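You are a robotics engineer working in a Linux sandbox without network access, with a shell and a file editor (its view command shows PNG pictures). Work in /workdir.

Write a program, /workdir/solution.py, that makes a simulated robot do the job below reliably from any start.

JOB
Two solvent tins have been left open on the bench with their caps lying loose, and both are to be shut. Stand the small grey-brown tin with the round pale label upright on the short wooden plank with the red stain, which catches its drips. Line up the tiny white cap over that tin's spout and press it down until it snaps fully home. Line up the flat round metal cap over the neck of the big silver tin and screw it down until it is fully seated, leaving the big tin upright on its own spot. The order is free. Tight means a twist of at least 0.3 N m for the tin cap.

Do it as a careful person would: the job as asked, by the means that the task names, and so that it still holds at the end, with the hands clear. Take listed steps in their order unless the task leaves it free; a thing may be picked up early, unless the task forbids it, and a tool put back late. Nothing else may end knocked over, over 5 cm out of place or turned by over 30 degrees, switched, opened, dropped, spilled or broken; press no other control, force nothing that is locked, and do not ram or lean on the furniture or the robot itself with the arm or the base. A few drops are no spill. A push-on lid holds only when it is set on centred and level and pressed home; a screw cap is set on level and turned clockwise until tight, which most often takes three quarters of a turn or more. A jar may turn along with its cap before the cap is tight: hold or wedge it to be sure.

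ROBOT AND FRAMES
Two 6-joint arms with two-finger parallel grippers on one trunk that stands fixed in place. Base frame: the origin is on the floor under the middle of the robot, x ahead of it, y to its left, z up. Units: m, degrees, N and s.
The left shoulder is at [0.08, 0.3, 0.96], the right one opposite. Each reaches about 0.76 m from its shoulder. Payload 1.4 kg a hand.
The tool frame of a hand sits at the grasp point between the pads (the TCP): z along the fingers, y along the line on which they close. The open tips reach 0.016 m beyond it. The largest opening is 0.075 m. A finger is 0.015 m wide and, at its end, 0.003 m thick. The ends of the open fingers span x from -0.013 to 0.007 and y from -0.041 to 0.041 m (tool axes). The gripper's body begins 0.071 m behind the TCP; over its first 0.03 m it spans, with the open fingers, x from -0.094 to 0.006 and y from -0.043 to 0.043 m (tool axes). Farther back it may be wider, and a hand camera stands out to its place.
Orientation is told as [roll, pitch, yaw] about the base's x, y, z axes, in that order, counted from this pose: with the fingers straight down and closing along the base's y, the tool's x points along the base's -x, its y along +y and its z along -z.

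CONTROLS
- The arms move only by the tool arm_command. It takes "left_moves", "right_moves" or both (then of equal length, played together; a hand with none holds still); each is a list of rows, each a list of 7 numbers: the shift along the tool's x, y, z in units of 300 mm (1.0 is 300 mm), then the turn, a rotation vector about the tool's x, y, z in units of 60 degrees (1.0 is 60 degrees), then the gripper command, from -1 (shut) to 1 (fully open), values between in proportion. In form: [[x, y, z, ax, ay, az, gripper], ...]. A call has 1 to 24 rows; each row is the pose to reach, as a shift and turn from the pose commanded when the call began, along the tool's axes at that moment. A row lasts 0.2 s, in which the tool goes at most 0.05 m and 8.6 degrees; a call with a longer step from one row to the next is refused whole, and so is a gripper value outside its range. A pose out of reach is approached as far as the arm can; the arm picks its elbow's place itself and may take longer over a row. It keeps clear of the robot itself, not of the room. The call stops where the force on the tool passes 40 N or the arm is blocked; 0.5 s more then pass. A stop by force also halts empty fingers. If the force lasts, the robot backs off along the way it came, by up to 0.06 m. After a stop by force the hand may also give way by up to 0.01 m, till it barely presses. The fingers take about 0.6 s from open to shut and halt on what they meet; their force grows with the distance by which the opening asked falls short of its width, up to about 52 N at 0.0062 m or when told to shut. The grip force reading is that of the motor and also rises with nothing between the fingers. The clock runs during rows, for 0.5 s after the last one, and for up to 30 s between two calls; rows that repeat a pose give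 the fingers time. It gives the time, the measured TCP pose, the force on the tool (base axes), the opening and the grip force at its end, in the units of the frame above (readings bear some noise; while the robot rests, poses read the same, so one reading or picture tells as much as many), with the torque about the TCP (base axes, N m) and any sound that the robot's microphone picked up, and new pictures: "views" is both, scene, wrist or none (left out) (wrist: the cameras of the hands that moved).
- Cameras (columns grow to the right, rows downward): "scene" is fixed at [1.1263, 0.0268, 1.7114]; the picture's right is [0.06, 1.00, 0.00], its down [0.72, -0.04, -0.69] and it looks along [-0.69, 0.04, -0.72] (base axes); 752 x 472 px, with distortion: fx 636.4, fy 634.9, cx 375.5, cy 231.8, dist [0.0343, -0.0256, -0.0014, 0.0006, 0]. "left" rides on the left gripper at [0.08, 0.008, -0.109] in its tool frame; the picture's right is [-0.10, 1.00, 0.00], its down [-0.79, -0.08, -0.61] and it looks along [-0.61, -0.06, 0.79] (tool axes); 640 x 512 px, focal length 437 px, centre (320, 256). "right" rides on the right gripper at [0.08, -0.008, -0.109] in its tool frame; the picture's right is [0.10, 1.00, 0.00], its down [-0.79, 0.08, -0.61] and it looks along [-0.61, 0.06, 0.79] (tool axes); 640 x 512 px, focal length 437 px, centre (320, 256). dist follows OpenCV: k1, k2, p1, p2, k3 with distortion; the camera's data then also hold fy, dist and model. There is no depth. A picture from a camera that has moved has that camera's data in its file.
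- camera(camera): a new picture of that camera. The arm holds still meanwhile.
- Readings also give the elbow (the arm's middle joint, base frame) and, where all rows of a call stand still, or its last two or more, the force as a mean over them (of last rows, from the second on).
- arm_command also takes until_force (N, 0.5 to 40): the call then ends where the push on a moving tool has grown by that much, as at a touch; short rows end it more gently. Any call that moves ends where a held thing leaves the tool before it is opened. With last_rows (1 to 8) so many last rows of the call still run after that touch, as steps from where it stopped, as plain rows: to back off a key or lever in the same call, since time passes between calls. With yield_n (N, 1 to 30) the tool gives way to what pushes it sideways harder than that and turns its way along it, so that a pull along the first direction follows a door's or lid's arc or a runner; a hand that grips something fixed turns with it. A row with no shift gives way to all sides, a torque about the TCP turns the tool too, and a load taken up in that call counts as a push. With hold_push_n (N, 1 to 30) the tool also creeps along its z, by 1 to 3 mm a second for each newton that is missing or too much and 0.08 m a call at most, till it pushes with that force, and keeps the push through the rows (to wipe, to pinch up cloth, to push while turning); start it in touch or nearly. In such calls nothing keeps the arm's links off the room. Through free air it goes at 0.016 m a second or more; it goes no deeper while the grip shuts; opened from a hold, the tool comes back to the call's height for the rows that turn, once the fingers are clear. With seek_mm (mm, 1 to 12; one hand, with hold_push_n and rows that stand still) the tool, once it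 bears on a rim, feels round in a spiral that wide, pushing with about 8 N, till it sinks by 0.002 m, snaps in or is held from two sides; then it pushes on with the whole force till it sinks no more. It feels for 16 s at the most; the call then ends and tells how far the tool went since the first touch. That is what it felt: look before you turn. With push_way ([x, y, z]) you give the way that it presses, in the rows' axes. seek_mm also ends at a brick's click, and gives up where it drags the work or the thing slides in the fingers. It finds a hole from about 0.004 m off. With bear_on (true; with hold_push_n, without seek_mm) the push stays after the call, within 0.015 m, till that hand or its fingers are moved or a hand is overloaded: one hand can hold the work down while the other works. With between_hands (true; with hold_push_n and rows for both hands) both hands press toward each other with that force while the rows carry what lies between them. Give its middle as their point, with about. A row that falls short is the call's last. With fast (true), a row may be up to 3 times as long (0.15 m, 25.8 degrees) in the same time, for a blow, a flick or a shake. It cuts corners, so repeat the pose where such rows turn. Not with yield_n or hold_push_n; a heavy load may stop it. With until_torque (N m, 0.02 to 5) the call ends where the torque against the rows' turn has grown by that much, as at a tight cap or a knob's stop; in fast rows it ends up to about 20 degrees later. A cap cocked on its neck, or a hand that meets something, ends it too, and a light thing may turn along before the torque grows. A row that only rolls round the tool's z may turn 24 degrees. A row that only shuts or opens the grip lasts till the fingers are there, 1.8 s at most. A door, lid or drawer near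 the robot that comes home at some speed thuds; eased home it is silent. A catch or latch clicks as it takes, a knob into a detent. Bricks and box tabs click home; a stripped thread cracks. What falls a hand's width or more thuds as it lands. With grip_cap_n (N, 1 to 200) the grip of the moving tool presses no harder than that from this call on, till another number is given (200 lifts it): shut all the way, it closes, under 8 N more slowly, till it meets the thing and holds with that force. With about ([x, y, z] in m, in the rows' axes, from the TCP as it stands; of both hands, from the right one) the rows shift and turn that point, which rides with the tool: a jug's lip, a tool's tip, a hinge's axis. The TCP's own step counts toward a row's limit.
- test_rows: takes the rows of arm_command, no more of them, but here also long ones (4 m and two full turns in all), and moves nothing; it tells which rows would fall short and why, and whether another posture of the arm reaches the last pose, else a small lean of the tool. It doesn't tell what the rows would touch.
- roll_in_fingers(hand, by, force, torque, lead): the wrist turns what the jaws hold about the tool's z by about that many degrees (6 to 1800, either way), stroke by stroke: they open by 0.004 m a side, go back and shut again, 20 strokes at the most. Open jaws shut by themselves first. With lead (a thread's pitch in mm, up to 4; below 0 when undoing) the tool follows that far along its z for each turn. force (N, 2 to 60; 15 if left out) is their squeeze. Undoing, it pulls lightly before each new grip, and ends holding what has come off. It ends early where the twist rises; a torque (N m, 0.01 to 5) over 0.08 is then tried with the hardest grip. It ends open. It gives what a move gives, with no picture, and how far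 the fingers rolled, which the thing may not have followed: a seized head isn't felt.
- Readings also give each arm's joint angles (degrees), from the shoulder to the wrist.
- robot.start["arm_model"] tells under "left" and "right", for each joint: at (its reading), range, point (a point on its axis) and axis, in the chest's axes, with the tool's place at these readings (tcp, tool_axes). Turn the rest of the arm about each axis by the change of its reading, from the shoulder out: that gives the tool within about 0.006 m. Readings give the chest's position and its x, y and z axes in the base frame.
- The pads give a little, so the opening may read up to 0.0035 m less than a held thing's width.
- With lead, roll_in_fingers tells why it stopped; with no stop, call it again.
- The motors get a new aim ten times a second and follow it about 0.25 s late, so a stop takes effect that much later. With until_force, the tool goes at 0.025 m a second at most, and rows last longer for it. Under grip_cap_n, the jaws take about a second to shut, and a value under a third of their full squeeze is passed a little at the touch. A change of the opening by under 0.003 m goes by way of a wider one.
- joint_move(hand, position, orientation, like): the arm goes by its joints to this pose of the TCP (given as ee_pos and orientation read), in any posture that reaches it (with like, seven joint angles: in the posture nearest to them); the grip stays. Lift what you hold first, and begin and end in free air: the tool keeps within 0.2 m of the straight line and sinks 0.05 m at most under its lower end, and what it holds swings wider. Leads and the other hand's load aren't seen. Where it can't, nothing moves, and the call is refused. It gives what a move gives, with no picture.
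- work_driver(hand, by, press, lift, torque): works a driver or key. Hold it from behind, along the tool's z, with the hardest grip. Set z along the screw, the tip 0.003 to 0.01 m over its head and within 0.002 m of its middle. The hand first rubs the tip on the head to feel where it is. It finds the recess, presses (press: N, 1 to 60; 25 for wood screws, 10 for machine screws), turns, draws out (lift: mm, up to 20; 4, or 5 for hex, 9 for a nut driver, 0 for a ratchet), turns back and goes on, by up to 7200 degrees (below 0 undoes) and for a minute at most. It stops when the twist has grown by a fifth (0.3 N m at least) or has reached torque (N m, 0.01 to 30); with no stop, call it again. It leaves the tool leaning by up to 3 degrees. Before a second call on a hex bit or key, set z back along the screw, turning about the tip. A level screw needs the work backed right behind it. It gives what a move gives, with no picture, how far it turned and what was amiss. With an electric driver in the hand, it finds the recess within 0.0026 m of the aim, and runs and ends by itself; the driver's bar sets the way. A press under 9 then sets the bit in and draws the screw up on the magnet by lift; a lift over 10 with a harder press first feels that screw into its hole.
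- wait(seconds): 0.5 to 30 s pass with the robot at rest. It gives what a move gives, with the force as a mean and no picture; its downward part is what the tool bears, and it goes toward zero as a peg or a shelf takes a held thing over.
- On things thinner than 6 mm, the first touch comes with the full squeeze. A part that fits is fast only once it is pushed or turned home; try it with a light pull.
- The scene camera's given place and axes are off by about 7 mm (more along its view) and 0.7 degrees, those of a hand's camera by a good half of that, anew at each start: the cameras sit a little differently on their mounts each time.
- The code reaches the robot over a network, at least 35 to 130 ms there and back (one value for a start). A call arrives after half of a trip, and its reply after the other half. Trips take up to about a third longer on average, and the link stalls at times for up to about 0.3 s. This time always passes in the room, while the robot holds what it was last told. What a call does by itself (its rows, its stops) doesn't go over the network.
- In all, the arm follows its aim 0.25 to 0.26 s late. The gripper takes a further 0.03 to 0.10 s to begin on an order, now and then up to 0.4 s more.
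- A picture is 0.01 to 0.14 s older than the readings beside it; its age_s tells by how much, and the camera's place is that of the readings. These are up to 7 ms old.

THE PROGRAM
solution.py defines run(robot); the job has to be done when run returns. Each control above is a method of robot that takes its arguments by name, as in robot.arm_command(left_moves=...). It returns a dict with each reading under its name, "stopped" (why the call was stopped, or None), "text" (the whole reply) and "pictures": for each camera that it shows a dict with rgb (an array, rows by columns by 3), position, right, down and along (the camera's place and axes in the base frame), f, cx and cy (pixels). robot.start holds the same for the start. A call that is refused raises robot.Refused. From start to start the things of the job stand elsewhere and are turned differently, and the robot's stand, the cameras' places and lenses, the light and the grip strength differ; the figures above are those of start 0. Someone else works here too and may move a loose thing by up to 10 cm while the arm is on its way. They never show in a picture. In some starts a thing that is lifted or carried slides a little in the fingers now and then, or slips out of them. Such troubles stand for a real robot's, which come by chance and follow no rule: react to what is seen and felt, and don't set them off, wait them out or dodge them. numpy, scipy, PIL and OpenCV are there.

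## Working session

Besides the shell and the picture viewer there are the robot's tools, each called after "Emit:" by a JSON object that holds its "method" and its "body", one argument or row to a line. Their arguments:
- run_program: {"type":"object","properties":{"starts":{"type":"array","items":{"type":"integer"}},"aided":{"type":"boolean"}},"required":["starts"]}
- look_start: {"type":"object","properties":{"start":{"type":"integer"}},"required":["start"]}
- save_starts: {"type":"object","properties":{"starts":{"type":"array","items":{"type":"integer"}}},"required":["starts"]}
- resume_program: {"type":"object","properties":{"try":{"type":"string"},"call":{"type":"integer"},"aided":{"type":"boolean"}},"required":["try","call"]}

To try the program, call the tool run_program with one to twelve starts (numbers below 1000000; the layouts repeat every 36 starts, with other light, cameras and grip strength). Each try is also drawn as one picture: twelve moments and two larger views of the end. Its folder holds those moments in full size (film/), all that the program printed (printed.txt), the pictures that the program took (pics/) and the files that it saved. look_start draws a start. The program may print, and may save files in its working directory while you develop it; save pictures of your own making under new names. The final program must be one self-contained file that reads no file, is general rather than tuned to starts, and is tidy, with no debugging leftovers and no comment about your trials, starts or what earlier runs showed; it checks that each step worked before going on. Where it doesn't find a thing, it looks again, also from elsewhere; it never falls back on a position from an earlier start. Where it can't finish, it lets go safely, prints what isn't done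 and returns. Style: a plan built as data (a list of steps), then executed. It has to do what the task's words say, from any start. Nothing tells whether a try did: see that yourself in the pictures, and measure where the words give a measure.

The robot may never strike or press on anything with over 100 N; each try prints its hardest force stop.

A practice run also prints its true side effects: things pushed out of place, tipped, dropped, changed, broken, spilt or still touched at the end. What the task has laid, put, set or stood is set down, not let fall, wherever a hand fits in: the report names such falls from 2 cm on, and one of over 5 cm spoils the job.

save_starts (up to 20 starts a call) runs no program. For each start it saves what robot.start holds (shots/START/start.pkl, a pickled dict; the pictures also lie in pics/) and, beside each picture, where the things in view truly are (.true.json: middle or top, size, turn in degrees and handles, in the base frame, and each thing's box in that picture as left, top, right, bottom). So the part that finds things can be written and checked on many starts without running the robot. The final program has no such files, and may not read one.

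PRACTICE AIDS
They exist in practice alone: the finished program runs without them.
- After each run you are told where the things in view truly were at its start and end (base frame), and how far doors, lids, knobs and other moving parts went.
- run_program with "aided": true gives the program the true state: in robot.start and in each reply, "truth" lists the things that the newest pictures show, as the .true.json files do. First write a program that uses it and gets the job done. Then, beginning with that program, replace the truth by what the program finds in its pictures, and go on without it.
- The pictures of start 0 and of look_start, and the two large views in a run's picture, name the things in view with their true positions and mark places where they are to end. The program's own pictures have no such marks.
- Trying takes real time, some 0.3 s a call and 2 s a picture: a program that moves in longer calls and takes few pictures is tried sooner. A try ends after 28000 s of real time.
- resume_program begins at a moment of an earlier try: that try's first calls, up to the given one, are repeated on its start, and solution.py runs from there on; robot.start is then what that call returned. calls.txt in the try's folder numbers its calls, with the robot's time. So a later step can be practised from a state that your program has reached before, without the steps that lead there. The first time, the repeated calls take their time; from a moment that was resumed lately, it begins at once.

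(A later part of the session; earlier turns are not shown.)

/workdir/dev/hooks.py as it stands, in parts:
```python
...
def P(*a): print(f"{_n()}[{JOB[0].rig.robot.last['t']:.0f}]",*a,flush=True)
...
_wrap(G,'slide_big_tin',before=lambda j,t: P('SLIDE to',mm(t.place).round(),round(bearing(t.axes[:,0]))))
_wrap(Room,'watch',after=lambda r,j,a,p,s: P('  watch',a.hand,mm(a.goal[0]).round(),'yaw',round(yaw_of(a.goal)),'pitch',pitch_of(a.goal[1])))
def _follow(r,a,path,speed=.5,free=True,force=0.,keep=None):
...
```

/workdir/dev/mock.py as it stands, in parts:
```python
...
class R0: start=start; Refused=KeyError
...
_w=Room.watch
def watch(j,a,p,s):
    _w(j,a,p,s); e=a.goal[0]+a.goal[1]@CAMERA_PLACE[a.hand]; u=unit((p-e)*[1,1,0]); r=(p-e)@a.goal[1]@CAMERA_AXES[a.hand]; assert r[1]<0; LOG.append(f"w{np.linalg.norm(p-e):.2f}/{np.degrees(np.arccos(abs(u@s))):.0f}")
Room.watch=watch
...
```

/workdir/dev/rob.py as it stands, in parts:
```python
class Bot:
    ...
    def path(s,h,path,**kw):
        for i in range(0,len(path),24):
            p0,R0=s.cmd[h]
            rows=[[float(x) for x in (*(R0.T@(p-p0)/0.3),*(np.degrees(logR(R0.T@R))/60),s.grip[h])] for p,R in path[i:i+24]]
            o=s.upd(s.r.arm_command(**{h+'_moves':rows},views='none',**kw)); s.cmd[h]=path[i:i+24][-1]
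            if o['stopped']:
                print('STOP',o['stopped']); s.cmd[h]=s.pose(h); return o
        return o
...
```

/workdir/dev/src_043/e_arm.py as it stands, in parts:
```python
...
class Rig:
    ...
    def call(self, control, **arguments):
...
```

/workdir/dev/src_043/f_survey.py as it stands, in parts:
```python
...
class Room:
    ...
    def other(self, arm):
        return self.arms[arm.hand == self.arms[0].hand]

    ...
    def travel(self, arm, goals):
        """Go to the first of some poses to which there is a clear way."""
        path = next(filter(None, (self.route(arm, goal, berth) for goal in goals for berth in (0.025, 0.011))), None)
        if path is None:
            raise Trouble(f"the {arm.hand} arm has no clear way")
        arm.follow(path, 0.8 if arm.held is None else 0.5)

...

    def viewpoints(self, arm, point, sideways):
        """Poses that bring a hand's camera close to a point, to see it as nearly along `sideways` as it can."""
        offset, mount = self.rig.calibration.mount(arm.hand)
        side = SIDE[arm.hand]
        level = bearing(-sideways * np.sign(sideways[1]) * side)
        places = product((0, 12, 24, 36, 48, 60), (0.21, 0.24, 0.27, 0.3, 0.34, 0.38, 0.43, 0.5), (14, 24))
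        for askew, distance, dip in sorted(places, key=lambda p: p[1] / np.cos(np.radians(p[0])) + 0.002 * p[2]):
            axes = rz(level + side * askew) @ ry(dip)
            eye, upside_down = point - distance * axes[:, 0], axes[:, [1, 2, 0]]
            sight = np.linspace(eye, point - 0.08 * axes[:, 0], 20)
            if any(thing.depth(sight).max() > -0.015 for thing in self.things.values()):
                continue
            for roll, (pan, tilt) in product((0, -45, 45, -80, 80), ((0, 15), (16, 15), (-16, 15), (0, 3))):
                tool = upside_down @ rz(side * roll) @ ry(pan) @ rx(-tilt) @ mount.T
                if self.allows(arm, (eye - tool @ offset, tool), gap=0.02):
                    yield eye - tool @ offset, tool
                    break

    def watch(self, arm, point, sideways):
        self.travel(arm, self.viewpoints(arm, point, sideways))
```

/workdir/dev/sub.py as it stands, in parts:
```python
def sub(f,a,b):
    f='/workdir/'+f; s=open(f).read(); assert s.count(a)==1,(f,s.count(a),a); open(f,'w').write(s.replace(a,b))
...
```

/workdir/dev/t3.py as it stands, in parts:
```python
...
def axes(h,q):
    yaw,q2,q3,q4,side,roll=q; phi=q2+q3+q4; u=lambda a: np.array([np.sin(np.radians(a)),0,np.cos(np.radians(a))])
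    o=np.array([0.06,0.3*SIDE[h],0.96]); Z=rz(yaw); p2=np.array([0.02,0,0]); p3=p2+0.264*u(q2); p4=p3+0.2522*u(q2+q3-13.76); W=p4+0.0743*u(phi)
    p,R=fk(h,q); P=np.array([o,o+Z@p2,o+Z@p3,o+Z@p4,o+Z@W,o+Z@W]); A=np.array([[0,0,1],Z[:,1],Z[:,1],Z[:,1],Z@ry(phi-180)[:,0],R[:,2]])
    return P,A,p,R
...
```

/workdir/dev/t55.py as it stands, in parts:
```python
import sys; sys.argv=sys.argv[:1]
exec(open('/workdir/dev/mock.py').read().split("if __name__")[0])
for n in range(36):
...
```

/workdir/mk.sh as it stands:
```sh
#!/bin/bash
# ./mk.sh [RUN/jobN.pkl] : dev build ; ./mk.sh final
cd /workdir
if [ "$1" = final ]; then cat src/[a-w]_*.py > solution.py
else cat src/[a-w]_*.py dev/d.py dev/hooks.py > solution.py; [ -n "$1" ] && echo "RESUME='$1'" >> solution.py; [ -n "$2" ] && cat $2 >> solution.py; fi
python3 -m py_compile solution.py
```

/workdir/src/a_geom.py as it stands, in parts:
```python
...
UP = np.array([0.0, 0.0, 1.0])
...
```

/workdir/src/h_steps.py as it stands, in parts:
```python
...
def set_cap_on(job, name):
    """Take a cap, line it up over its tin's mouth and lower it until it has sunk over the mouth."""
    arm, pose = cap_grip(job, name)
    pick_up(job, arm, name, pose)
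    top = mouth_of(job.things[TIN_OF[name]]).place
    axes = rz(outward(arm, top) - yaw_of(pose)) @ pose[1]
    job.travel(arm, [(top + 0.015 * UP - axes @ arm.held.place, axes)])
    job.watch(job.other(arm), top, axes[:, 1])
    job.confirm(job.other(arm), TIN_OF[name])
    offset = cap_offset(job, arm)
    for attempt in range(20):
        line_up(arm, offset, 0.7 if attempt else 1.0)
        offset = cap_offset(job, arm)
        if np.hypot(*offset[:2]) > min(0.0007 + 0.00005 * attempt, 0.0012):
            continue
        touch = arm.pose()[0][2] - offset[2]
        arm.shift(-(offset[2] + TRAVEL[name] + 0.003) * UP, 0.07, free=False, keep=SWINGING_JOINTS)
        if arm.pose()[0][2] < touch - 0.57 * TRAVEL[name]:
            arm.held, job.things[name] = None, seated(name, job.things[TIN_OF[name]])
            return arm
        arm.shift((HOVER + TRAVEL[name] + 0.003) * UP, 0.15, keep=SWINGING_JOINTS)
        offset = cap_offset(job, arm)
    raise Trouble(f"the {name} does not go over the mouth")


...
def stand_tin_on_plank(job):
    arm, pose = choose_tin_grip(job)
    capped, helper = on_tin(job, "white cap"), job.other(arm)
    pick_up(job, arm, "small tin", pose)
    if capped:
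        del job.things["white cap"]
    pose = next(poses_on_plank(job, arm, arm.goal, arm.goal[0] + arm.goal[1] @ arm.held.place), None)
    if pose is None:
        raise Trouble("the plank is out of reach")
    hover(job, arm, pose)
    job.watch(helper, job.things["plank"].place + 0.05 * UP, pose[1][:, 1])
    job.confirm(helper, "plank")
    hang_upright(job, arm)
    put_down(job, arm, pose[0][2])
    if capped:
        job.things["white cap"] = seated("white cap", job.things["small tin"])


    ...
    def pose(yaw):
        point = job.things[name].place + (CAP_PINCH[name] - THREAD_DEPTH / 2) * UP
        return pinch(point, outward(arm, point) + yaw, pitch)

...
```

```bash
cd /workdir && . env.sh && python3 - <<'EOF'
import sys; sys.path.insert(0,'dev')
from sub import *
sub('src/f_survey.py','''    def viewpoints(self, arm, point, sideways):
        """Poses that bring a hand's camera close to a point, to see it as nearly along `sideways` as it can."""
''','''    def viewpoints(self, arm, point, sideways, nearest):
        """Poses that bring a hand's camera close to a point, to see it as nearly along `sideways` as it can."""
''')
sub('src/f_survey.py','''        places = product((0, 12, 24, 36, 48, 60), (0.21, 0.24, 0.27, 0.3, 0.34, 0.38, 0.43, 0.5), (14, 24))
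''','''        places = product((0, 12, 24, 36, 48, 60), nearest + np.array([0, 0.03, 0.06, 0.09, 0.13, 0.17, 0.22, 0.29]), (14, 24))
''')
sub('src/f_survey.py','''    def watch(self, arm, point, sideways):
        self.travel(arm, self.viewpoints(arm, point, sideways))
''','''    def watch(self, arm, point, sideways, nearest):
        """Take a hand to a viewpoint. A stretched arm comes to rest there later than its readings do."""
        self.travel(arm, self.viewpoints(arm, point, sideways, nearest))
        self.rig.call(self.rig.robot.wait, seconds=2)
''')
sub('src/h_steps.py','job.watch(job.other(arm), top, axes[:, 1])','job.watch(job.other(arm), top, axes[:, 1], nearest=0.21)')
sub('src/h_steps.py','job.watch(helper, job.things["plank"].place + 0.05 * UP, pose[1][:, 1])','job.watch(helper, job.things["plank"].place + 0.05 * UP, pose[1][:, 1], nearest=0.27)')
sub('dev/hooks.py',"after=lambda r,j,a,p,s: P('  watch'","after=lambda r,j,a,p,s,**k: P('  watch'")
sub('dev/mock.py',"def watch(j,a,p,s):\n    _w(j,a,p,s);","Rig.call=lambda *a,**k:None; R0.wait=None\ndef watch(j,a,p,s,nearest):\n    _w(j,a,p,s,nearest);")
EOF
cat dev/d.py | sed -n 1,40p; nproc; for k in 0 1 2 3; do (python3 dev/mock.py "range($k,36,4)" "[-.02,.02]" > /tmp/m$k.txt 2>&1 &) ; done; sleep 420; cat /tmp/m?.txt | sed -E 's/ [lr]:[a-z]+ y-?[0-9]+ p[0-9]+( h[0-9.]+)?//g' | sort -n | cut -c1-150
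```

```text
import pickle, os, time
np.set_printoptions(precision=2,suppress=True,linewidth=200)
def vdump(v):
    v.tool_axes=v.axes@CAMERA_AXES[v.hand].T; v.tcp=v.eye-v.tool_axes@CAMERA_PLACE[v.hand]
    return {k:x for k,x in v.__dict__.items() if k in ('hand','q','slack','opening','f','centre','eye','axes','tcp','tool_axes')}|{'png':cv2.imencode('.png',v.rgb)[1]}
def vload(d):
    v=View(d['hand'],dict(rgb=cv2.imdecode(d['png'],1),f=d['f'],cx=d['centre'][0]+.5,cy=d['centre'][1]+.5),d['q'],d['slack'],d['opening'])
    for k in ('eye','axes','tcp','tool_axes'): setattr(v,k,d[k])
    o=(v.eye-v.tcp)@v.tool_axes; v.mask_fingers((o,v.tool_axes.T@v.axes))
    return v
class Spy:
    """counts calls, keeps last reply"""
    def __init__(s,robot,n=0): s.r=robot; s.n=n; s.start=robot.start; s.last=dict(robot.start); s.Refused=robot.Refused
    def __getattr__(s,name):
        def f(**kw):
            o=getattr(s.r,name)(**kw); s.n+=1; s.last.update(o)
            for l in o.get('text','').split('\n'):
                if any(w in l.lower() for w in ('sound','heard','click','thud','micro')): print('   >>',s.n,l)
            return o
        return f
def tr(rig,name):
    t=rig.robot.last.get('truth') or []
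    for x in (t['things'] if isinstance(t,dict) else t):
        if x['name']==name: return {k:v for k,v in x.items() if k not in('name','box','size')}
1
0 +0.02  w0.21/0 w0.27/12 SLIDE[0. 0.]-68 w0.24/0 st45/-5 SLIDE[0. 0.]-90 |m5 20s  
0 -0.02  w0.21/0 w0.27/12 w0.24/0 st45/-25 |m9 14s  
1 +0.02  w0.21/0 w0.27/12 SLIDE[-3.  1.]-78 w0.24/0 st45/-10 SLIDE[ 3. -1.]-90 |m10 14s  
1 -0.02  w0.21/0 w0.27/12 SLIDE[0. 0.]-78 w0.24/0 st45/-10 SLIDE[0. 0.]-90 |m11 10s  
2 +0.02  w0.21/0 w0.27/0 SLIDE[-2.  2.]-78 w0.24/0 st45/-10 SLIDE[ 2. -2.]-90 |m4 12s  
2 -0.02  w0.21/0 w0.27/0 w0.21/0 st45/-25 |m4 10s  
3 +0.02  w0.21/12 w0.27/0 SLIDE[-7.  0.]-78 w0.24/0 st40/-10 SLIDE[7. 0.]-90 |m-1 17s  
3 -0.02  w0.21/0 w0.27/0 SLIDE[-2.  2.]-78 w0.24/0 st40/-15 SLIDE[ 2. -2.]-90 |m4 11s  
4 +0.02  w0.21/0 w0.27/0 SLIDE[-3.  1.]-78 w0.24/0 st45/-10 SLIDE[ 3. -1.]-90 |m2 15s  
4 -0.02  w0.21/0 w0.27/0 SLIDE[0. 0.]-78 w0.24/0 st45/-10 SLIDE[0. 0.]-90 |m11 11s  
5 +0.02  w0.21/0 w0.27/0 w0.24/0 st45/-25 |m11 8s  
5 -0.02  w0.21/0 w0.27/0 w0.21/0 st45/-20 |m11 9s  
6 +0.02  w0.21/0 w0.27/0 SLIDE[-3.  1.]-78 w0.24/0 st45/-10 SLIDE[ 3. -1.]-90 |m10 17s  
6 -0.02  w0.21/0 w0.27/0 SLIDE[0. 0.]-78 w0.24/0 st45/-10 SLIDE[0. 0.]-90 |m11 15s  
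7 +0.02  w0.21/0 w0.30/12 SLIDE[0. 0.]-68 w0.24/0 st45/-5 SLIDE[0. 0.]-90 |m5 12s  
7 -0.02  w0.21/0 w0.27/12 w0.24/0 st45/-25 |m9 10s  
8 +0.02  w0.21/0 w0.27/12 SLIDE[0. 0.]-68 w0.24/0 st45/-5 SLIDE[0. 0.]-90 |m10 12s  
8 -0.02  w0.21/0 w0.27/12 w0.24/0 st45/-25 |m9 10s  
9 +0.02  w0.24/0 w0.33/24 SLIDE[-5.  0.]-68 w0.24/0 st45/-5 SLIDE[5. 0.]-90 |m7 17s  
9 -0.02  w0.21/0 w0.30/12 SLIDE[0. 0.]-68 w0.24/0 st45/-5 SLIDE[0. 0.]-90 |m11 17s  
10 +0.02  w0.21/12 w0.27/0 SLIDE[-7.  0.]-78 w0.24/0 st40/-10 SLIDE[7. 0.]-90 |m-1 19s  
10 -0.02  w0.21/0 w0.27/0 SLIDE[-2.  1.]-78 w0.24/0 st40/-15 SLIDE[ 2. -1.]-90 |m4 12s  
11 +0.02  w0.21/12 w0.27/0 SLIDE[-7.  0.]-78 w0.24/0 st40/-10 SLIDE[7. 0.]-90 |m-1 19s  
11 -0.02  w0.21/0 w0.27/0 SLIDE[-2.  2.]-78 w0.24/0 st40/-15 SLIDE[ 2. -2.]-90 |m4 12s  
12 +0.02  w0.21/0 w0.27/0 SLIDE[0. 2.]-78 w0.24/0 st45/-10 SLIDE[ 0. -2.]-90 |m11 13s  
12 -0.02  w0.21/0 w0.27/0 w0.21/0 st45/-25 |m9 11s  
13 +0.02  w0.21/0 w0.27/0 w0.24/0 st45/-25 |m11 9s  
13 -0.02  w0.21/0 w0.27/0 w0.21/0 st45/-20 |m11 10s  
14 +0.02  w0.21/0 w0.27/0 w0.24/0 st45/-25 |m11 11s  
14 -0.02  w0.21/0 w0.27/0 w0.21/0 st45/-20 |m9 11s  
15 +0.02  w0.21/0 w0.33/12 SLIDE[0. 0.]-68 w0.24/0 st45/-5 SLIDE[0. 0.]-90 |m10 16s  
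15 -0.02  w0.21/0 w0.27/24 w0.24/0 st45/-25 |m4 12s  
16 +0.02  w0.21/0 w0.27/0 SLIDE[0. 0.]-78 w0.24/0 st45/-10 SLIDE[0. 0.]-90 |m7 12s  
16 -0.02  w0.21/0 w0.27/0 w0.21/0 st45/-30 |m5 11s  
17 +0.02  w0.21/0 w0.27/24 SLIDE[-3.  1.]-78 w0.24/0 st45/-10 SLIDE[ 3. -1.]-90 |m-1 16s  
17 -0.02  w0.21/0 w0.27/0 SLIDE[0. 0.]-78 w0.24/0 st45/-10 SLIDE[0. 0.]-90 |m11 15s  
18 +0.02  w0.21/0 w0.27/0 SLIDE[0. 0.]-78 w0.24/0 st45/-10 SLIDE[0. 0.]-90 |m7 12s  
18 -0.02  w0.21/0 w0.27/0 w0.21/0 st45/-30 |m5 10s  
19 +0.02  w0.21/0 w0.27/0 SLIDE[-2.  2.]-78 w0.24/0 st45/-10 SLIDE[ 2. -2.]-90 |m4 12s  
19 -0.02  w0.21/0 w0.27/0 w0.21/0 st45/-25 |m4 9s  
20 +0.02  w0.21/0 w0.27/0 w0.24/0 st45/-25 |m11 9s  
20 -0.02  w0.21/0 w0.27/0 w0.21/0 st45/-20 |m11 10s  
21 +0.02  w0.21/0 w0.27/0 SLIDE[-2.  2.]-78 w0.24/0 st45/-10 SLIDE[ 2. -2.]-90 |m4 12s  
21 -0.02  w0.21/0 w0.27/0 w0.21/0 st45/-25 |m4 10s  
22 +0.02  w0.21/12 w0.27/0 SLIDE[-7.  0.]-78 w0.24/0 st40/-10 SLIDE[7. 0.]-90 |m-1 21s  
22 -0.02  w0.21/0 w0.27/0 SLIDE[-2.  2.]-78 w0.24/0 st40/-15 SLIDE[ 2. -2.]-90 |m4 13s  
23 +0.02  w0.21/0 w0.27/0 SLIDE[0. 0.]-78 w0.24/0 st45/-10 SLIDE[0. 0.]-90 |m7 13s  
23 -0.02  w0.21/0 w0.27/0 w0.21/0 st45/-30 |m10 12s  
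24 +0.02  w0.21/0 w0.27/0 SLIDE[-2.  2.]-78 w0.24/0 st45/-10 SLIDE[ 2. -2.]-90 |m4 12s  
24 -0.02  w0.21/0 w0.27/0 w0.21/0 st45/-25 |m4 12s  
25 +0.02  w0.21/0 w0.27/0 SLIDE[-3.  1.]-78 w0.24/0 st45/-10 SLIDE[ 3. -1.]-90 |m2 15s  
25 -0.02  w0.21/0 w0.27/0 SLIDE[0. 0.]-78 w0.24/0 st45/-10 SLIDE[0. 0.]-90 |m11 13s  
26 +0.02  w0.21/0 w0.27/0 w0.21/0 st45/-40 |m11 12s  
26 -0.02  w0.21/0 w0.27/0 w0.21/0 st45/-30 |m8 12s  
27 +0.02  w0.21/0 w0.27/0 w0.21/0 st45/-40 |m11 13s  
27 -0.02  w0.21/0 w0.27/0 w0.21/0 st45/-30 |m3 18s  
28 +0.02  w0.21/0 w0.27/0 SLIDE[-3.  1.]-78 w0.24/0 st45/-10 SLIDE[ 3. -1.]-90 |m6 18s  
28 -0.02  w0.21/0 w0.27/0 SLIDE[0. 0.]-78 w0.24/0 st45/-10 SLIDE[0. 0.]-90 |m11 12s  
29 +0.02  w0.21/0 w0.27/0 SLIDE[-3.  1.]-78 w0.24/0 st45/-10 SLIDE[ 3. -1.]-90 |m6 18s  
29 -0.02  w0.21/0 w0.27/0 SLIDE[0. 0.]-78 w0.24/0 st45/-10 SLIDE[0. 0.]-90 |m11 15s  
30 +0.02  w0.21/0 w0.27/0 SLIDE[-2.  2.]-78 w0.24/0 st45/-10 SLIDE[ 2. -2.]-90 |m4 17s  
30 -0.02  w0.21/0 w0.27/0 w0.21/0 st45/-25 |m4 15s  
31 +0.02  w0.21/24 w0.27/0 SLIDE[-7.  6.]-68 w0.24/0 st45/-10 SLIDE[ 7. -6.]-90 |m3 31s  
31 -0.02  w0.21/12 w0.27/0 SLIDE[-7.  0.]-68 w0.24/0 st35/-15 SLIDE[7. 0.]-90 |m5 25s  
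32 +0.02  w0.21/0 w0.30/12 SLIDE[-3.  1.]-78 w0.24/0 st45/-10 SLIDE[ 3. -1.]-90 |m9 20s  
32 -0.02  w0.21/0 w0.27/12 SLIDE[0. 0.]-78 w0.24/0 st45/-10 SLIDE[0. 0.]-90 |m9 18s  
33 +0.02  w0.21/0 w0.27/0 SLIDE[0. 0.]-68 w0.24/0 st45/-5 SLIDE[0. 0.]-90 |m5 16s  
33 -0.02  w0.21/0 w0.27/0 w0.24/0 st45/-25 |m9 14s  
34 +0.02  w0.21/0 w0.27/0 SLIDE[0. 0.]-78 w0.24/0 st45/-10 SLIDE[0. 0.]-90 |m7 9s  
34 -0.02  w0.21/0 w0.27/0 w0.21/0 st45/-30 |m10 18s  
35 +0.02  w0.21/0 w0.27/0 SLIDE[-2.  2.]-78 w0.24/0 st45/-10 SLIDE[ 2. -2.]-90 |m4 6s  
35 -0.02  w0.21/0 w0.27/0 w0.21/0 st45/-25 |m4 6s  
```

```bash
cd /workdir && ./mk.sh
```

```text
(no output)
```

Emit:
{"method": "run_program", "body": {
  "starts": [300098,300209,300320,300431,300542,300653,300764,300875,300986,301097,301208,301319],
  "aided": true
}}

```text
start 300098: the program ran to its end; ended at 626 s after 386 calls; force stops 0; side effects: none; picture: runs/049_start300098/film.png
truly, at the start (base frame, m): naphtha tin middle [0.57, -0.02, 0.962], turned -90.0 degrees; finish test plank middle [0.54, 0.241, 0.91], turned -84.0 degrees; thinner tin middle [0.59, -0.22, 0.993], turned -90.0 degrees; tin cap middle [0.53, -0.12, 0.906], turned -90.0 degrees; spout cap middle [0.52, 0.05, 0.908], turned -90.0 degrees; solder spool middle [0.77, -0.23, 0.917], turned -150.0 degrees; iron cord middle [0.805, -0.429, 0.906]
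truly, at the end (base frame, m): naphtha tin middle [0.543, 0.241, 0.982], turned -96.0 degrees; finish test plank middle [0.54, 0.241, 0.91], turned -84.0 degrees; thinner tin middle [0.587, -0.219, 0.993], turned -90.0 degrees; spout cap middle [0.543, 0.241, 1.04], turned -78.0 degrees; tin cap middle [0.587, -0.244, 1.083], turned -9.0 degrees
truly, parts that move: cleaner start button slides from 0 (shut) to 3 (open) mm: -0 at the start, -0 to -0 on the way, -0 at the end; heat dial turns from 0 (shut) to 240 (open) degrees: 0 at the start, 0 to 0 on the way, 0 at the end; meter dial turns from 0 (shut) to 100 (open) degrees: 0 at the start, 0 to 0 on the way, 0 at the end

start 300209: the program ran to its end; ended at 481 s after 290 calls; force stops 0; side effects: none; picture: runs/049_start300209/film.png
truly, at the start (base frame, m): naphtha tin middle [0.57, 0.08, 0.962], turned -90.0 degrees; finish test plank middle [0.534, 0.273, 0.91], turned 154.0 degrees; thinner tin middle [0.59, -0.12, 0.993], turned -90.0 degrees; spout cap middle [0.52, 0.15, 0.908], turned -90.0 degrees; tin cap middle [0.53, -0.02, 0.906], turned -90.0 degrees; nine volt battery middle [0.76, 0.235, 0.924], turned -90.0 degrees; spare pickup middle [0.78, 0.3, 0.908], turned -82.0 degrees; grimy bridge cover middle [0.775, 0.4, 0.908], turned -78.0 degrees; iron cord middle [0.805, -0.329, 0.906]; solder spool middle [0.77, -0.13, 0.917], turned -150.0 degrees; nine volt battery middle [0.82, 0.235, 0.924], turned -80.0 degrees; red probe lead middle [0.803, 0.145, 0.903]
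truly, at the end (base frame, m): naphtha tin middle [0.536, 0.274, 0.982], turned -94.0 degrees; finish test plank middle [0.534, 0.273, 0.91], turned 154.0 degrees; thinner tin middle [0.589, -0.124, 0.993], turned -85.0 degrees; spout cap middle [0.536, 0.274, 1.04], turned -104.0 degrees; tin cap middle [0.591, -0.149, 1.083], turned 16.0 degrees
truly, parts that move: cleaner start button slides from 0 (shut) to 3 (open) mm: -0 at the start, -0 to -0 on the way, -0 at the end

start 300320: the program ran to its end; ended at 500 s after 302 calls; force stops 0; side effects: none; picture: runs/049_start300320/film.png
truly, at the start (base frame, m): naphtha tin middle [0.62, 0.08, 0.962], turned -90.0 degrees; finish test plank middle [0.65, 0.202, 0.91], turned 100.0 degrees; thinner tin middle [0.64, -0.12, 0.993], turned -90.0 degrees; spout cap middle [0.57, 0.15, 0.908], turned -90.0 degrees; tin cap middle [0.58, -0.02, 0.906], turned -90.0 degrees; nine volt battery middle [0.81, 0.235, 0.924], turned -90.0 degrees; spare pickup middle [0.83, 0.3, 0.908], turned -82.0 degrees; grimy bridge cover middle [0.825, 0.4, 0.908], turned -78.0 degrees
truly, at the end (base frame, m): naphtha tin middle [0.699, 0.189, 0.982], turned -98.0 degrees; finish test plank middle [0.699, 0.189, 0.91], turned 103.0 degrees; thinner tin middle [0.64, -0.122, 0.993], turned -83.0 degrees; tin cap middle [0.643, -0.146, 1.083], turned -3.0 degrees; spout cap middle [0.699, 0.189, 1.04], turned -102.0 degrees
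truly, parts that move: cleaner start button slides from 0 (shut) to 3 (open) mm: -0 at the start, -0 to -0 on the way, -0 at the end; heat dial turns from 0 (shut) to 240 (open) degrees: 0 at the start, 0 to 0 on the way, 0 at the end

start 300431: the program ran to its end; ended at 655 s after 422 calls; force stops 0; side effects: none; picture: runs/049_start300431/film.png
truly, at the start (base frame, m): naphtha tin middle [0.62, -0.02, 0.962], turned -90.0 degrees; finish test plank middle [0.532, 0.174, 0.91], turned 88.0 degrees; thinner tin middle [0.64, -0.22, 0.993], turned -90.0 degrees; spout cap middle [0.57, 0.05, 0.908], turned -90.0 degrees; grimy bridge cover middle [0.825, 0.3, 0.908], turned -78.0 degrees; solder spool middle [0.82, -0.23, 0.917], turned -150.0 degrees; spare pickup middle [0.83, 0.2, 0.908], turned -82.0 degrees; nine volt battery middle [0.81, 0.135, 0.924], turned -90.0 degrees
truly, at the end (base frame, m): naphtha tin middle [0.536, 0.173, 0.982], turned -104.0 degrees; finish test plank middle [0.532, 0.174, 0.91], turned 88.0 degrees; thinner tin middle [0.638, -0.223, 0.993], turned -89.0 degrees; spout cap middle [0.536, 0.173, 1.04], turned -113.0 degrees; tin cap middle [0.639, -0.248, 1.083], turned 16.0 degrees
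truly, parts that move: heat dial turns from 0 (shut) to 240 (open) degrees: 0 at the start, 0 to 0 on the way, 0 at the end

start 300542: the program ran to its end; ended at 523 s after 345 calls; force stops 0; side effects: none; picture: runs/049_start300542/film.png
truly, at the start (base frame, m): naphtha tin middle [0.57, 0.08, 0.962], turned -90.0 degrees; finish test plank middle [0.518, 0.249, 0.91], turned -16.0 degrees; thinner tin middle [0.59, -0.12, 0.993], turned -90.0 degrees; spout cap middle [0.52, 0.15, 0.908], turned -90.0 degrees; tin cap middle [0.53, -0.02, 0.906], turned -90.0 degrees
truly, at the end (base frame, m): naphtha tin middle [0.522, 0.25, 0.982], turned -95.0 degrees; finish test plank middle [0.518, 0.249, 0.91], turned -16.0 degrees; thinner tin middle [0.59, -0.122, 0.993], turned -82.0 degrees; spout cap middle [0.522, 0.25, 1.04], turned -106.0 degrees; tin cap middle [0.594, -0.146, 1.083], turned 21.0 degrees
truly, parts that move: meter dial turns from 0 (shut) to 100 (open) degrees: 0 at the start, 0 to 0 on the way, 0 at the end; cleaner start button slides from 0 (shut) to 3 (open) mm: -0 at the start, -0 to -0 on the way, -0 at the end; heat dial turns from 0 (shut) to 240 (open) degrees: 0 at the start, 0 to 0 on the way, 0 at the end

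start 300653: the program ran to its end; ended at 606 s after 366 calls; force stops 0; side effects: none; picture: runs/049_start300653/film.png
truly, at the start (base frame, m): naphtha tin middle [0.62, 0.03, 0.962], turned -90.0 degrees; finish test plank middle [0.698, 0.298, 0.91], turned -96.0 degrees; thinner tin middle [0.64, -0.17, 0.993], turned -90.0 degrees; spout cap middle [0.57, 0.1, 0.908], turned -90.0 degrees; tin cap middle [0.58, -0.07, 0.906], turned -90.0 degrees; nine volt battery middle [0.81, 0.185, 0.924], turned -90.0 degrees; grimy bridge cover middle [0.825, 0.35, 0.908], turned -78.0 degrees; spare pickup middle [0.83, 0.25, 0.908], turned -82.0 degrees; solder spool middle [0.82, -0.18, 0.917], turned -150.0 degrees
truly, at the end (base frame, m): naphtha tin middle [0.7, 0.297, 0.982], turned -90.0 degrees; finish test plank middle [0.698, 0.298, 0.91], turned -96.0 degrees; thinner tin middle [0.643, -0.169, 0.993], turned -89.0 degrees; tin cap middle [0.644, -0.194, 1.083], turned 1.0 degrees; spout cap middle [0.7, 0.297, 1.04], turned -93.0 degrees
truly, parts that move: cleaner start button slides from 0 (shut) to 3 (open) mm: -0 at the start, -0 to -0 on the way, -0 at the end; ultrasonic cleaner lid turns from 0 (shut) to 98 (open) degrees: -0 at the start, -0 to -0 on the way, -0 at the end; heat dial turns from 0 (shut) to 240 (open) degrees: 0 at the start, 0 to 0 on the way, 0 at the end

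start 300764: the program ran to its end; ended at 500 s after 313 calls; force stops 0; side effects: none; picture: runs/049_start300764/film.png
truly, at the start (base frame, m): naphtha tin middle [0.57, 0.08, 0.962], turned -90.0 degrees; finish test plank middle [0.557, 0.281, 0.91], turned 176.0 degrees; thinner tin middle [0.59, -0.12, 0.993], turned -90.0 degrees; spout cap middle [0.52, 0.15, 0.908], turned -90.0 degrees; tin cap middle [0.53, -0.02, 0.906], turned -90.0 degrees; nine volt battery middle [0.76, 0.235, 0.924], turned -90.0 degrees; spare pickup middle [0.78, 0.3, 0.908], turned -82.0 degrees; iron cord middle [0.805, -0.329, 0.906]; solder spool middle [0.77, -0.13, 0.917], turned -150.0 degrees; nine volt battery middle [0.82, 0.235, 0.924], turned -80.0 degrees; red probe lead middle [0.803, 0.145, 0.903]
truly, at the end (base frame, m): naphtha tin middle [0.561, 0.281, 0.982], turned -91.0 degrees; finish test plank middle [0.557, 0.281, 0.91], turned 176.0 degrees; thinner tin middle [0.593, -0.12, 0.993], turned -82.0 degrees; spout cap middle [0.561, 0.281, 1.04], turned -97.0 degrees; tin cap middle [0.596, -0.145, 1.083], turned 12.0 degrees
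truly, parts that move: cleaner start button slides from 0 (shut) to 3 (open) mm: -0 at the start, -0 to -0 on the way, -0 at the end; heat dial turns from 0 (shut) to 240 (open) degrees: 0 at the start, 0 to 0 on the way, 0 at the end; meter dial turns from 0 (shut) to 100 (open) degrees: 0 at the start, 0 to 0 on the way, 0 at the end

start 300875: the program ran to its end; ended at 475 s after 292 calls; force stops 0; side effects: none; picture: runs/049_start300875/film.png
truly, at the start (base frame, m): naphtha tin middle [0.57, 0.03, 0.962], turned -90.0 degrees; finish test plank middle [0.63, 0.243, 0.91], turned 61.0 degrees; thinner tin middle [0.59, -0.17, 0.993], turned -90.0 degrees; spout cap middle [0.52, 0.1, 0.908], turned -90.0 degrees; tin cap middle [0.53, -0.07, 0.906], turned -90.0 degrees; nine volt battery middle [0.76, 0.185, 0.924], turned -90.0 degrees; grimy bridge cover middle [0.775, 0.35, 0.908], turned -78.0 degrees; spare pickup middle [0.78, 0.25, 0.908], turned -82.0 degrees; solder spool middle [0.77, -0.18, 0.917], turned -150.0 degrees; iron cord middle [0.805, -0.379, 0.906]; nine volt battery middle [0.82, 0.185, 0.924], turned -80.0 degrees; wiring block middle [0.78, -0.085, 0.916], turned -90.0 degrees
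truly, at the end (base frame, m): naphtha tin middle [0.632, 0.245, 0.982], turned -95.0 degrees; finish test plank middle [0.63, 0.243, 0.91], turned 61.0 degrees; thinner tin middle [0.591, -0.17, 0.993], turned -85.0 degrees; tin cap middle [0.593, -0.195, 1.083], turned 8.0 degrees; spout cap middle [0.632, 0.245, 1.04], turned -99.0 degrees
truly, parts that move: cleaner start button slides from 0 (shut) to 3 (open) mm: -0 at the start, -0 to -0 on the way, -0 at the end

start 300986: the program ran to its end; ended at 496 s after 302 calls; force stops 0; side effects: none; picture: runs/049_start300986/film.png
truly, at the start (base frame, m): naphtha tin middle [0.52, 0.03, 0.962], turned -90.0 degrees; finish test plank middle [0.498, 0.31, 0.91], turned -110.0 degrees; thinner tin middle [0.54, -0.17, 0.993], turned -90.0 degrees; spout cap middle [0.47, 0.1, 0.908], turned -90.0 degrees; tin cap middle [0.48, -0.07, 0.906], turned -90.0 degrees; grimy bridge cover middle [0.725, 0.35, 0.908], turned -78.0 degrees; nine volt battery middle [0.71, 0.185, 0.924], turned -90.0 degrees; spare pickup middle [0.73, 0.25, 0.908], turned -82.0 degrees; solder spool middle [0.72, -0.18, 0.917], turned -150.0 degrees
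truly, at the end (base frame, m): naphtha tin middle [0.503, 0.312, 0.982], turned -89.0 degrees; finish test plank middle [0.498, 0.31, 0.91], turned -110.0 degrees; thinner tin middle [0.54, -0.169, 0.993], turned -90.0 degrees; spout cap middle [0.503, 0.312, 1.04], turned -94.0 degrees; tin cap middle [0.54, -0.194, 1.083], turned 22.0 degrees
truly, parts that move: cleaner start button slides from 0 (shut) to 3 (open) mm: -0 at the start, -0 to -0 on the way, -0 at the end; meter dial turns from 0 (shut) to 100 (open) degrees: 0 at the start, 0 to 0 on the way, 0 at the end

start 301097: the program ran to its end; ended at 615 s after 372 calls; force stops 0; side effects: none; picture: runs/049_start301097/film.png
truly, at the start (base frame, m): naphtha tin middle [0.62, 0.03, 0.962], turned -90.0 degrees; finish test plank middle [0.53, 0.266, 0.91], turned -91.0 degrees; thinner tin middle [0.64, -0.17, 0.993], turned -90.0 degrees; spout cap middle [0.57, 0.1, 0.908], turned -90.0 degrees; tin cap middle [0.58, -0.07, 0.906], turned -90.0 degrees
truly, at the end (base frame, m): naphtha tin middle [0.537, 0.265, 0.982], turned -94.0 degrees; finish test plank middle [0.53, 0.266, 0.91], turned -91.0 degrees; thinner tin middle [0.634, -0.17, 0.993], turned -90.0 degrees; spout cap middle [0.537, 0.265, 1.04], turned -100.0 degrees; tin cap middle [0.634, -0.195, 1.083], turned -19.0 degrees
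truly, parts that move: meter dial turns from 0 (shut) to 100 (open) degrees: 0 at the start, 0 to 0 on the way, 0 at the end; heat dial turns from 0 (shut) to 240 (open) degrees: 0 at the start, 0 to 0 on the way, 0 at the end

start 301208: the program ran to its end; ended at 623 s after 374 calls; force stops 0; side effects: none; picture: runs/049_start301208/film.png
truly, at the start (base frame, m): naphtha tin middle [0.62, 0.03, 0.962], turned -90.0 degrees; finish test plank middle [0.675, 0.34, 0.91], turned 169.0 degrees; thinner tin middle [0.64, -0.17, 0.993], turned -90.0 degrees; spout cap middle [0.57, 0.1, 0.908], turned -90.0 degrees; tin cap middle [0.58, -0.07, 0.906], turned -90.0 degrees; nine volt battery middle [0.81, 0.185, 0.924], turned -90.0 degrees; grimy bridge cover middle [0.825, 0.35, 0.908], turned -78.0 degrees; spare pickup middle [0.83, 0.25, 0.908], turned -82.0 degrees; solder spool middle [0.82, -0.18, 0.917], turned -150.0 degrees
truly, at the end (base frame, m): naphtha tin middle [0.678, 0.342, 0.982], turned -86.0 degrees; finish test plank middle [0.675, 0.34, 0.91], turned 168.0 degrees; thinner tin middle [0.642, -0.166, 0.993], turned -91.0 degrees; tin cap middle [0.641, -0.191, 1.083], turned -32.0 degrees; spout cap middle [0.678, 0.342, 1.04], turned -94.0 degrees
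truly, parts that move: meter dial turns from 0 (shut) to 100 (open) degrees: 0 at the start, 0 to 0 on the way, 0 at the end; ultrasonic cleaner lid turns from 0 (shut) to 98 (open) degrees: -0 at the start, -0 to -0 on the way, -0 at the end; heat dial turns from 0 (shut) to 240 (open) degrees: 0 at the start, 0 to 0 on the way, 0 at the end

start 301319: the program ran to its end; ended at 638 s after 382 calls; force stops 0; side effects: none; picture: runs/049_start301319/film.png
truly, at the start (base frame, m): naphtha tin middle [0.57, -0.02, 0.962], turned -90.0 degrees; finish test plank middle [0.508, 0.262, 0.91], turned -45.0 degrees; thinner tin middle [0.59, -0.22, 0.993], turned -90.0 degrees; tin cap middle [0.53, -0.12, 0.906], turned -90.0 degrees; spout cap middle [0.52, 0.05, 0.908], turned -90.0 degrees; parts dish middle [0.8, 0.45, 0.921], turned -90.0 degrees
truly, at the end (base frame, m): naphtha tin middle [0.513, 0.261, 0.982], turned -95.0 degrees; finish test plank middle [0.508, 0.262, 0.91], turned -45.0 degrees; thinner tin middle [0.586, -0.219, 0.993], turned -90.0 degrees; spout cap middle [0.513, 0.261, 1.04], turned -73.0 degrees; tin cap middle [0.586, -0.244, 1.083], turned -23.0 degrees
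truly, parts that move: cleaner start button slides from 0 (shut) to 3 (open) mm: -0 at the start, -0 to -0 on the way, -0 at the end; heat dial turns from 0 (shut) to 240 (open) degrees: 0 at the start, 0 to 0 on the way, 0 at the end; meter dial turns from 0 (shut) to 100 (open) degrees: 0 at the start, 0 to 0 on the way, 0 at the end
```

```bash
cd /workdir && grep -h -E "match . [0-9]+ plank|SWING" runs/049*/log.txt | cut -c1-110 | paste - - | awk '{$1="";print}' | sed -E 's/[0-9]+\[[0-9]+\]//'; ./mk.sh final; rm -rf dev/src_049; cp -r src dev/src_049; awk '{if(length>m)m=length}END{print "max line",m}' solution.py; md5sum solution.py
```

```text
 match r 102 plank [ 0. -0.4] s0.55  SWING 0 naphtha tin:[[0.539, 0.241, 1.019], -97.0, 1, [0.956, 1.082]]
 match r 105 plank [-0. -0.4] s0.81  SWING 8 naphtha tin:[[0.538, 0.275, 1.005], -94.0, 9, [0.941, 1.069]]
 SWING 0 naphtha tin:[[0.534, 0.275, 1.005], -94.0, 1, [0.942, 1.068]]  match r 120 plank [-0.7 -1.1] s0.63
 SWING 2 naphtha tin:[[0.697, 0.19, 1.021], -98.0, 0, [0.959, 1.084]]  match r 132 plank [-0.5 -0.6] s0.53
 SWING 0 naphtha tin:[[0.532, 0.175, 1.021], -104.0, 0, [0.958, 1.083]]  match r 125 plank [0. 0.9] s0.68
 SWING 0 naphtha tin:[[0.519, 0.251, 1.02], -95.0, 1, [0.958, 1.083]]  match r 109 plank [ 0.4 -1.5] s0.67
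 SWING 0 naphtha tin:[[0.698, 0.3, 1.022], -89.0, 0, [0.959, 1.084]]  match r 117 plank [ 1.6 -0.5] s0.80
 SWING 2 naphtha tin:[[0.557, 0.281, 1.021], -91.0, 1, [0.958, 1.083]]  match r 98 plank [0.4 0.5] s0.69
 SWING 0 naphtha tin:[[0.63, 0.244, 1.021], -95.0, 1, [0.958, 1.083]]  match r 109 plank [ 1.7 -0.2] s0.71
 SWING 0 naphtha tin:[[0.497, 0.311, 1.019], -89.0, 1, [0.956, 1.082]]  match r 105 plank [ 0.8 -0.1] s0.75
 SWING 0 naphtha tin:[[0.53, 0.266, 1.02], -94.0, 0, [0.957, 1.082]]  match r 105 plank [ 1.5 -1.9] s0.86
 SWING 2 naphtha tin:[[0.676, 0.342, 1.02], -86.0, 1, [0.957, 1.083]]  match r 108 plank [ 0.7 -0.4] s0.67
 SWING 0 naphtha tin:[[0.507, 0.264, 1.019], -95.0, 1, [0.956, 1.082]]
max line 130
03018e214217123d21ae1c4bea952c10  solution.py
```

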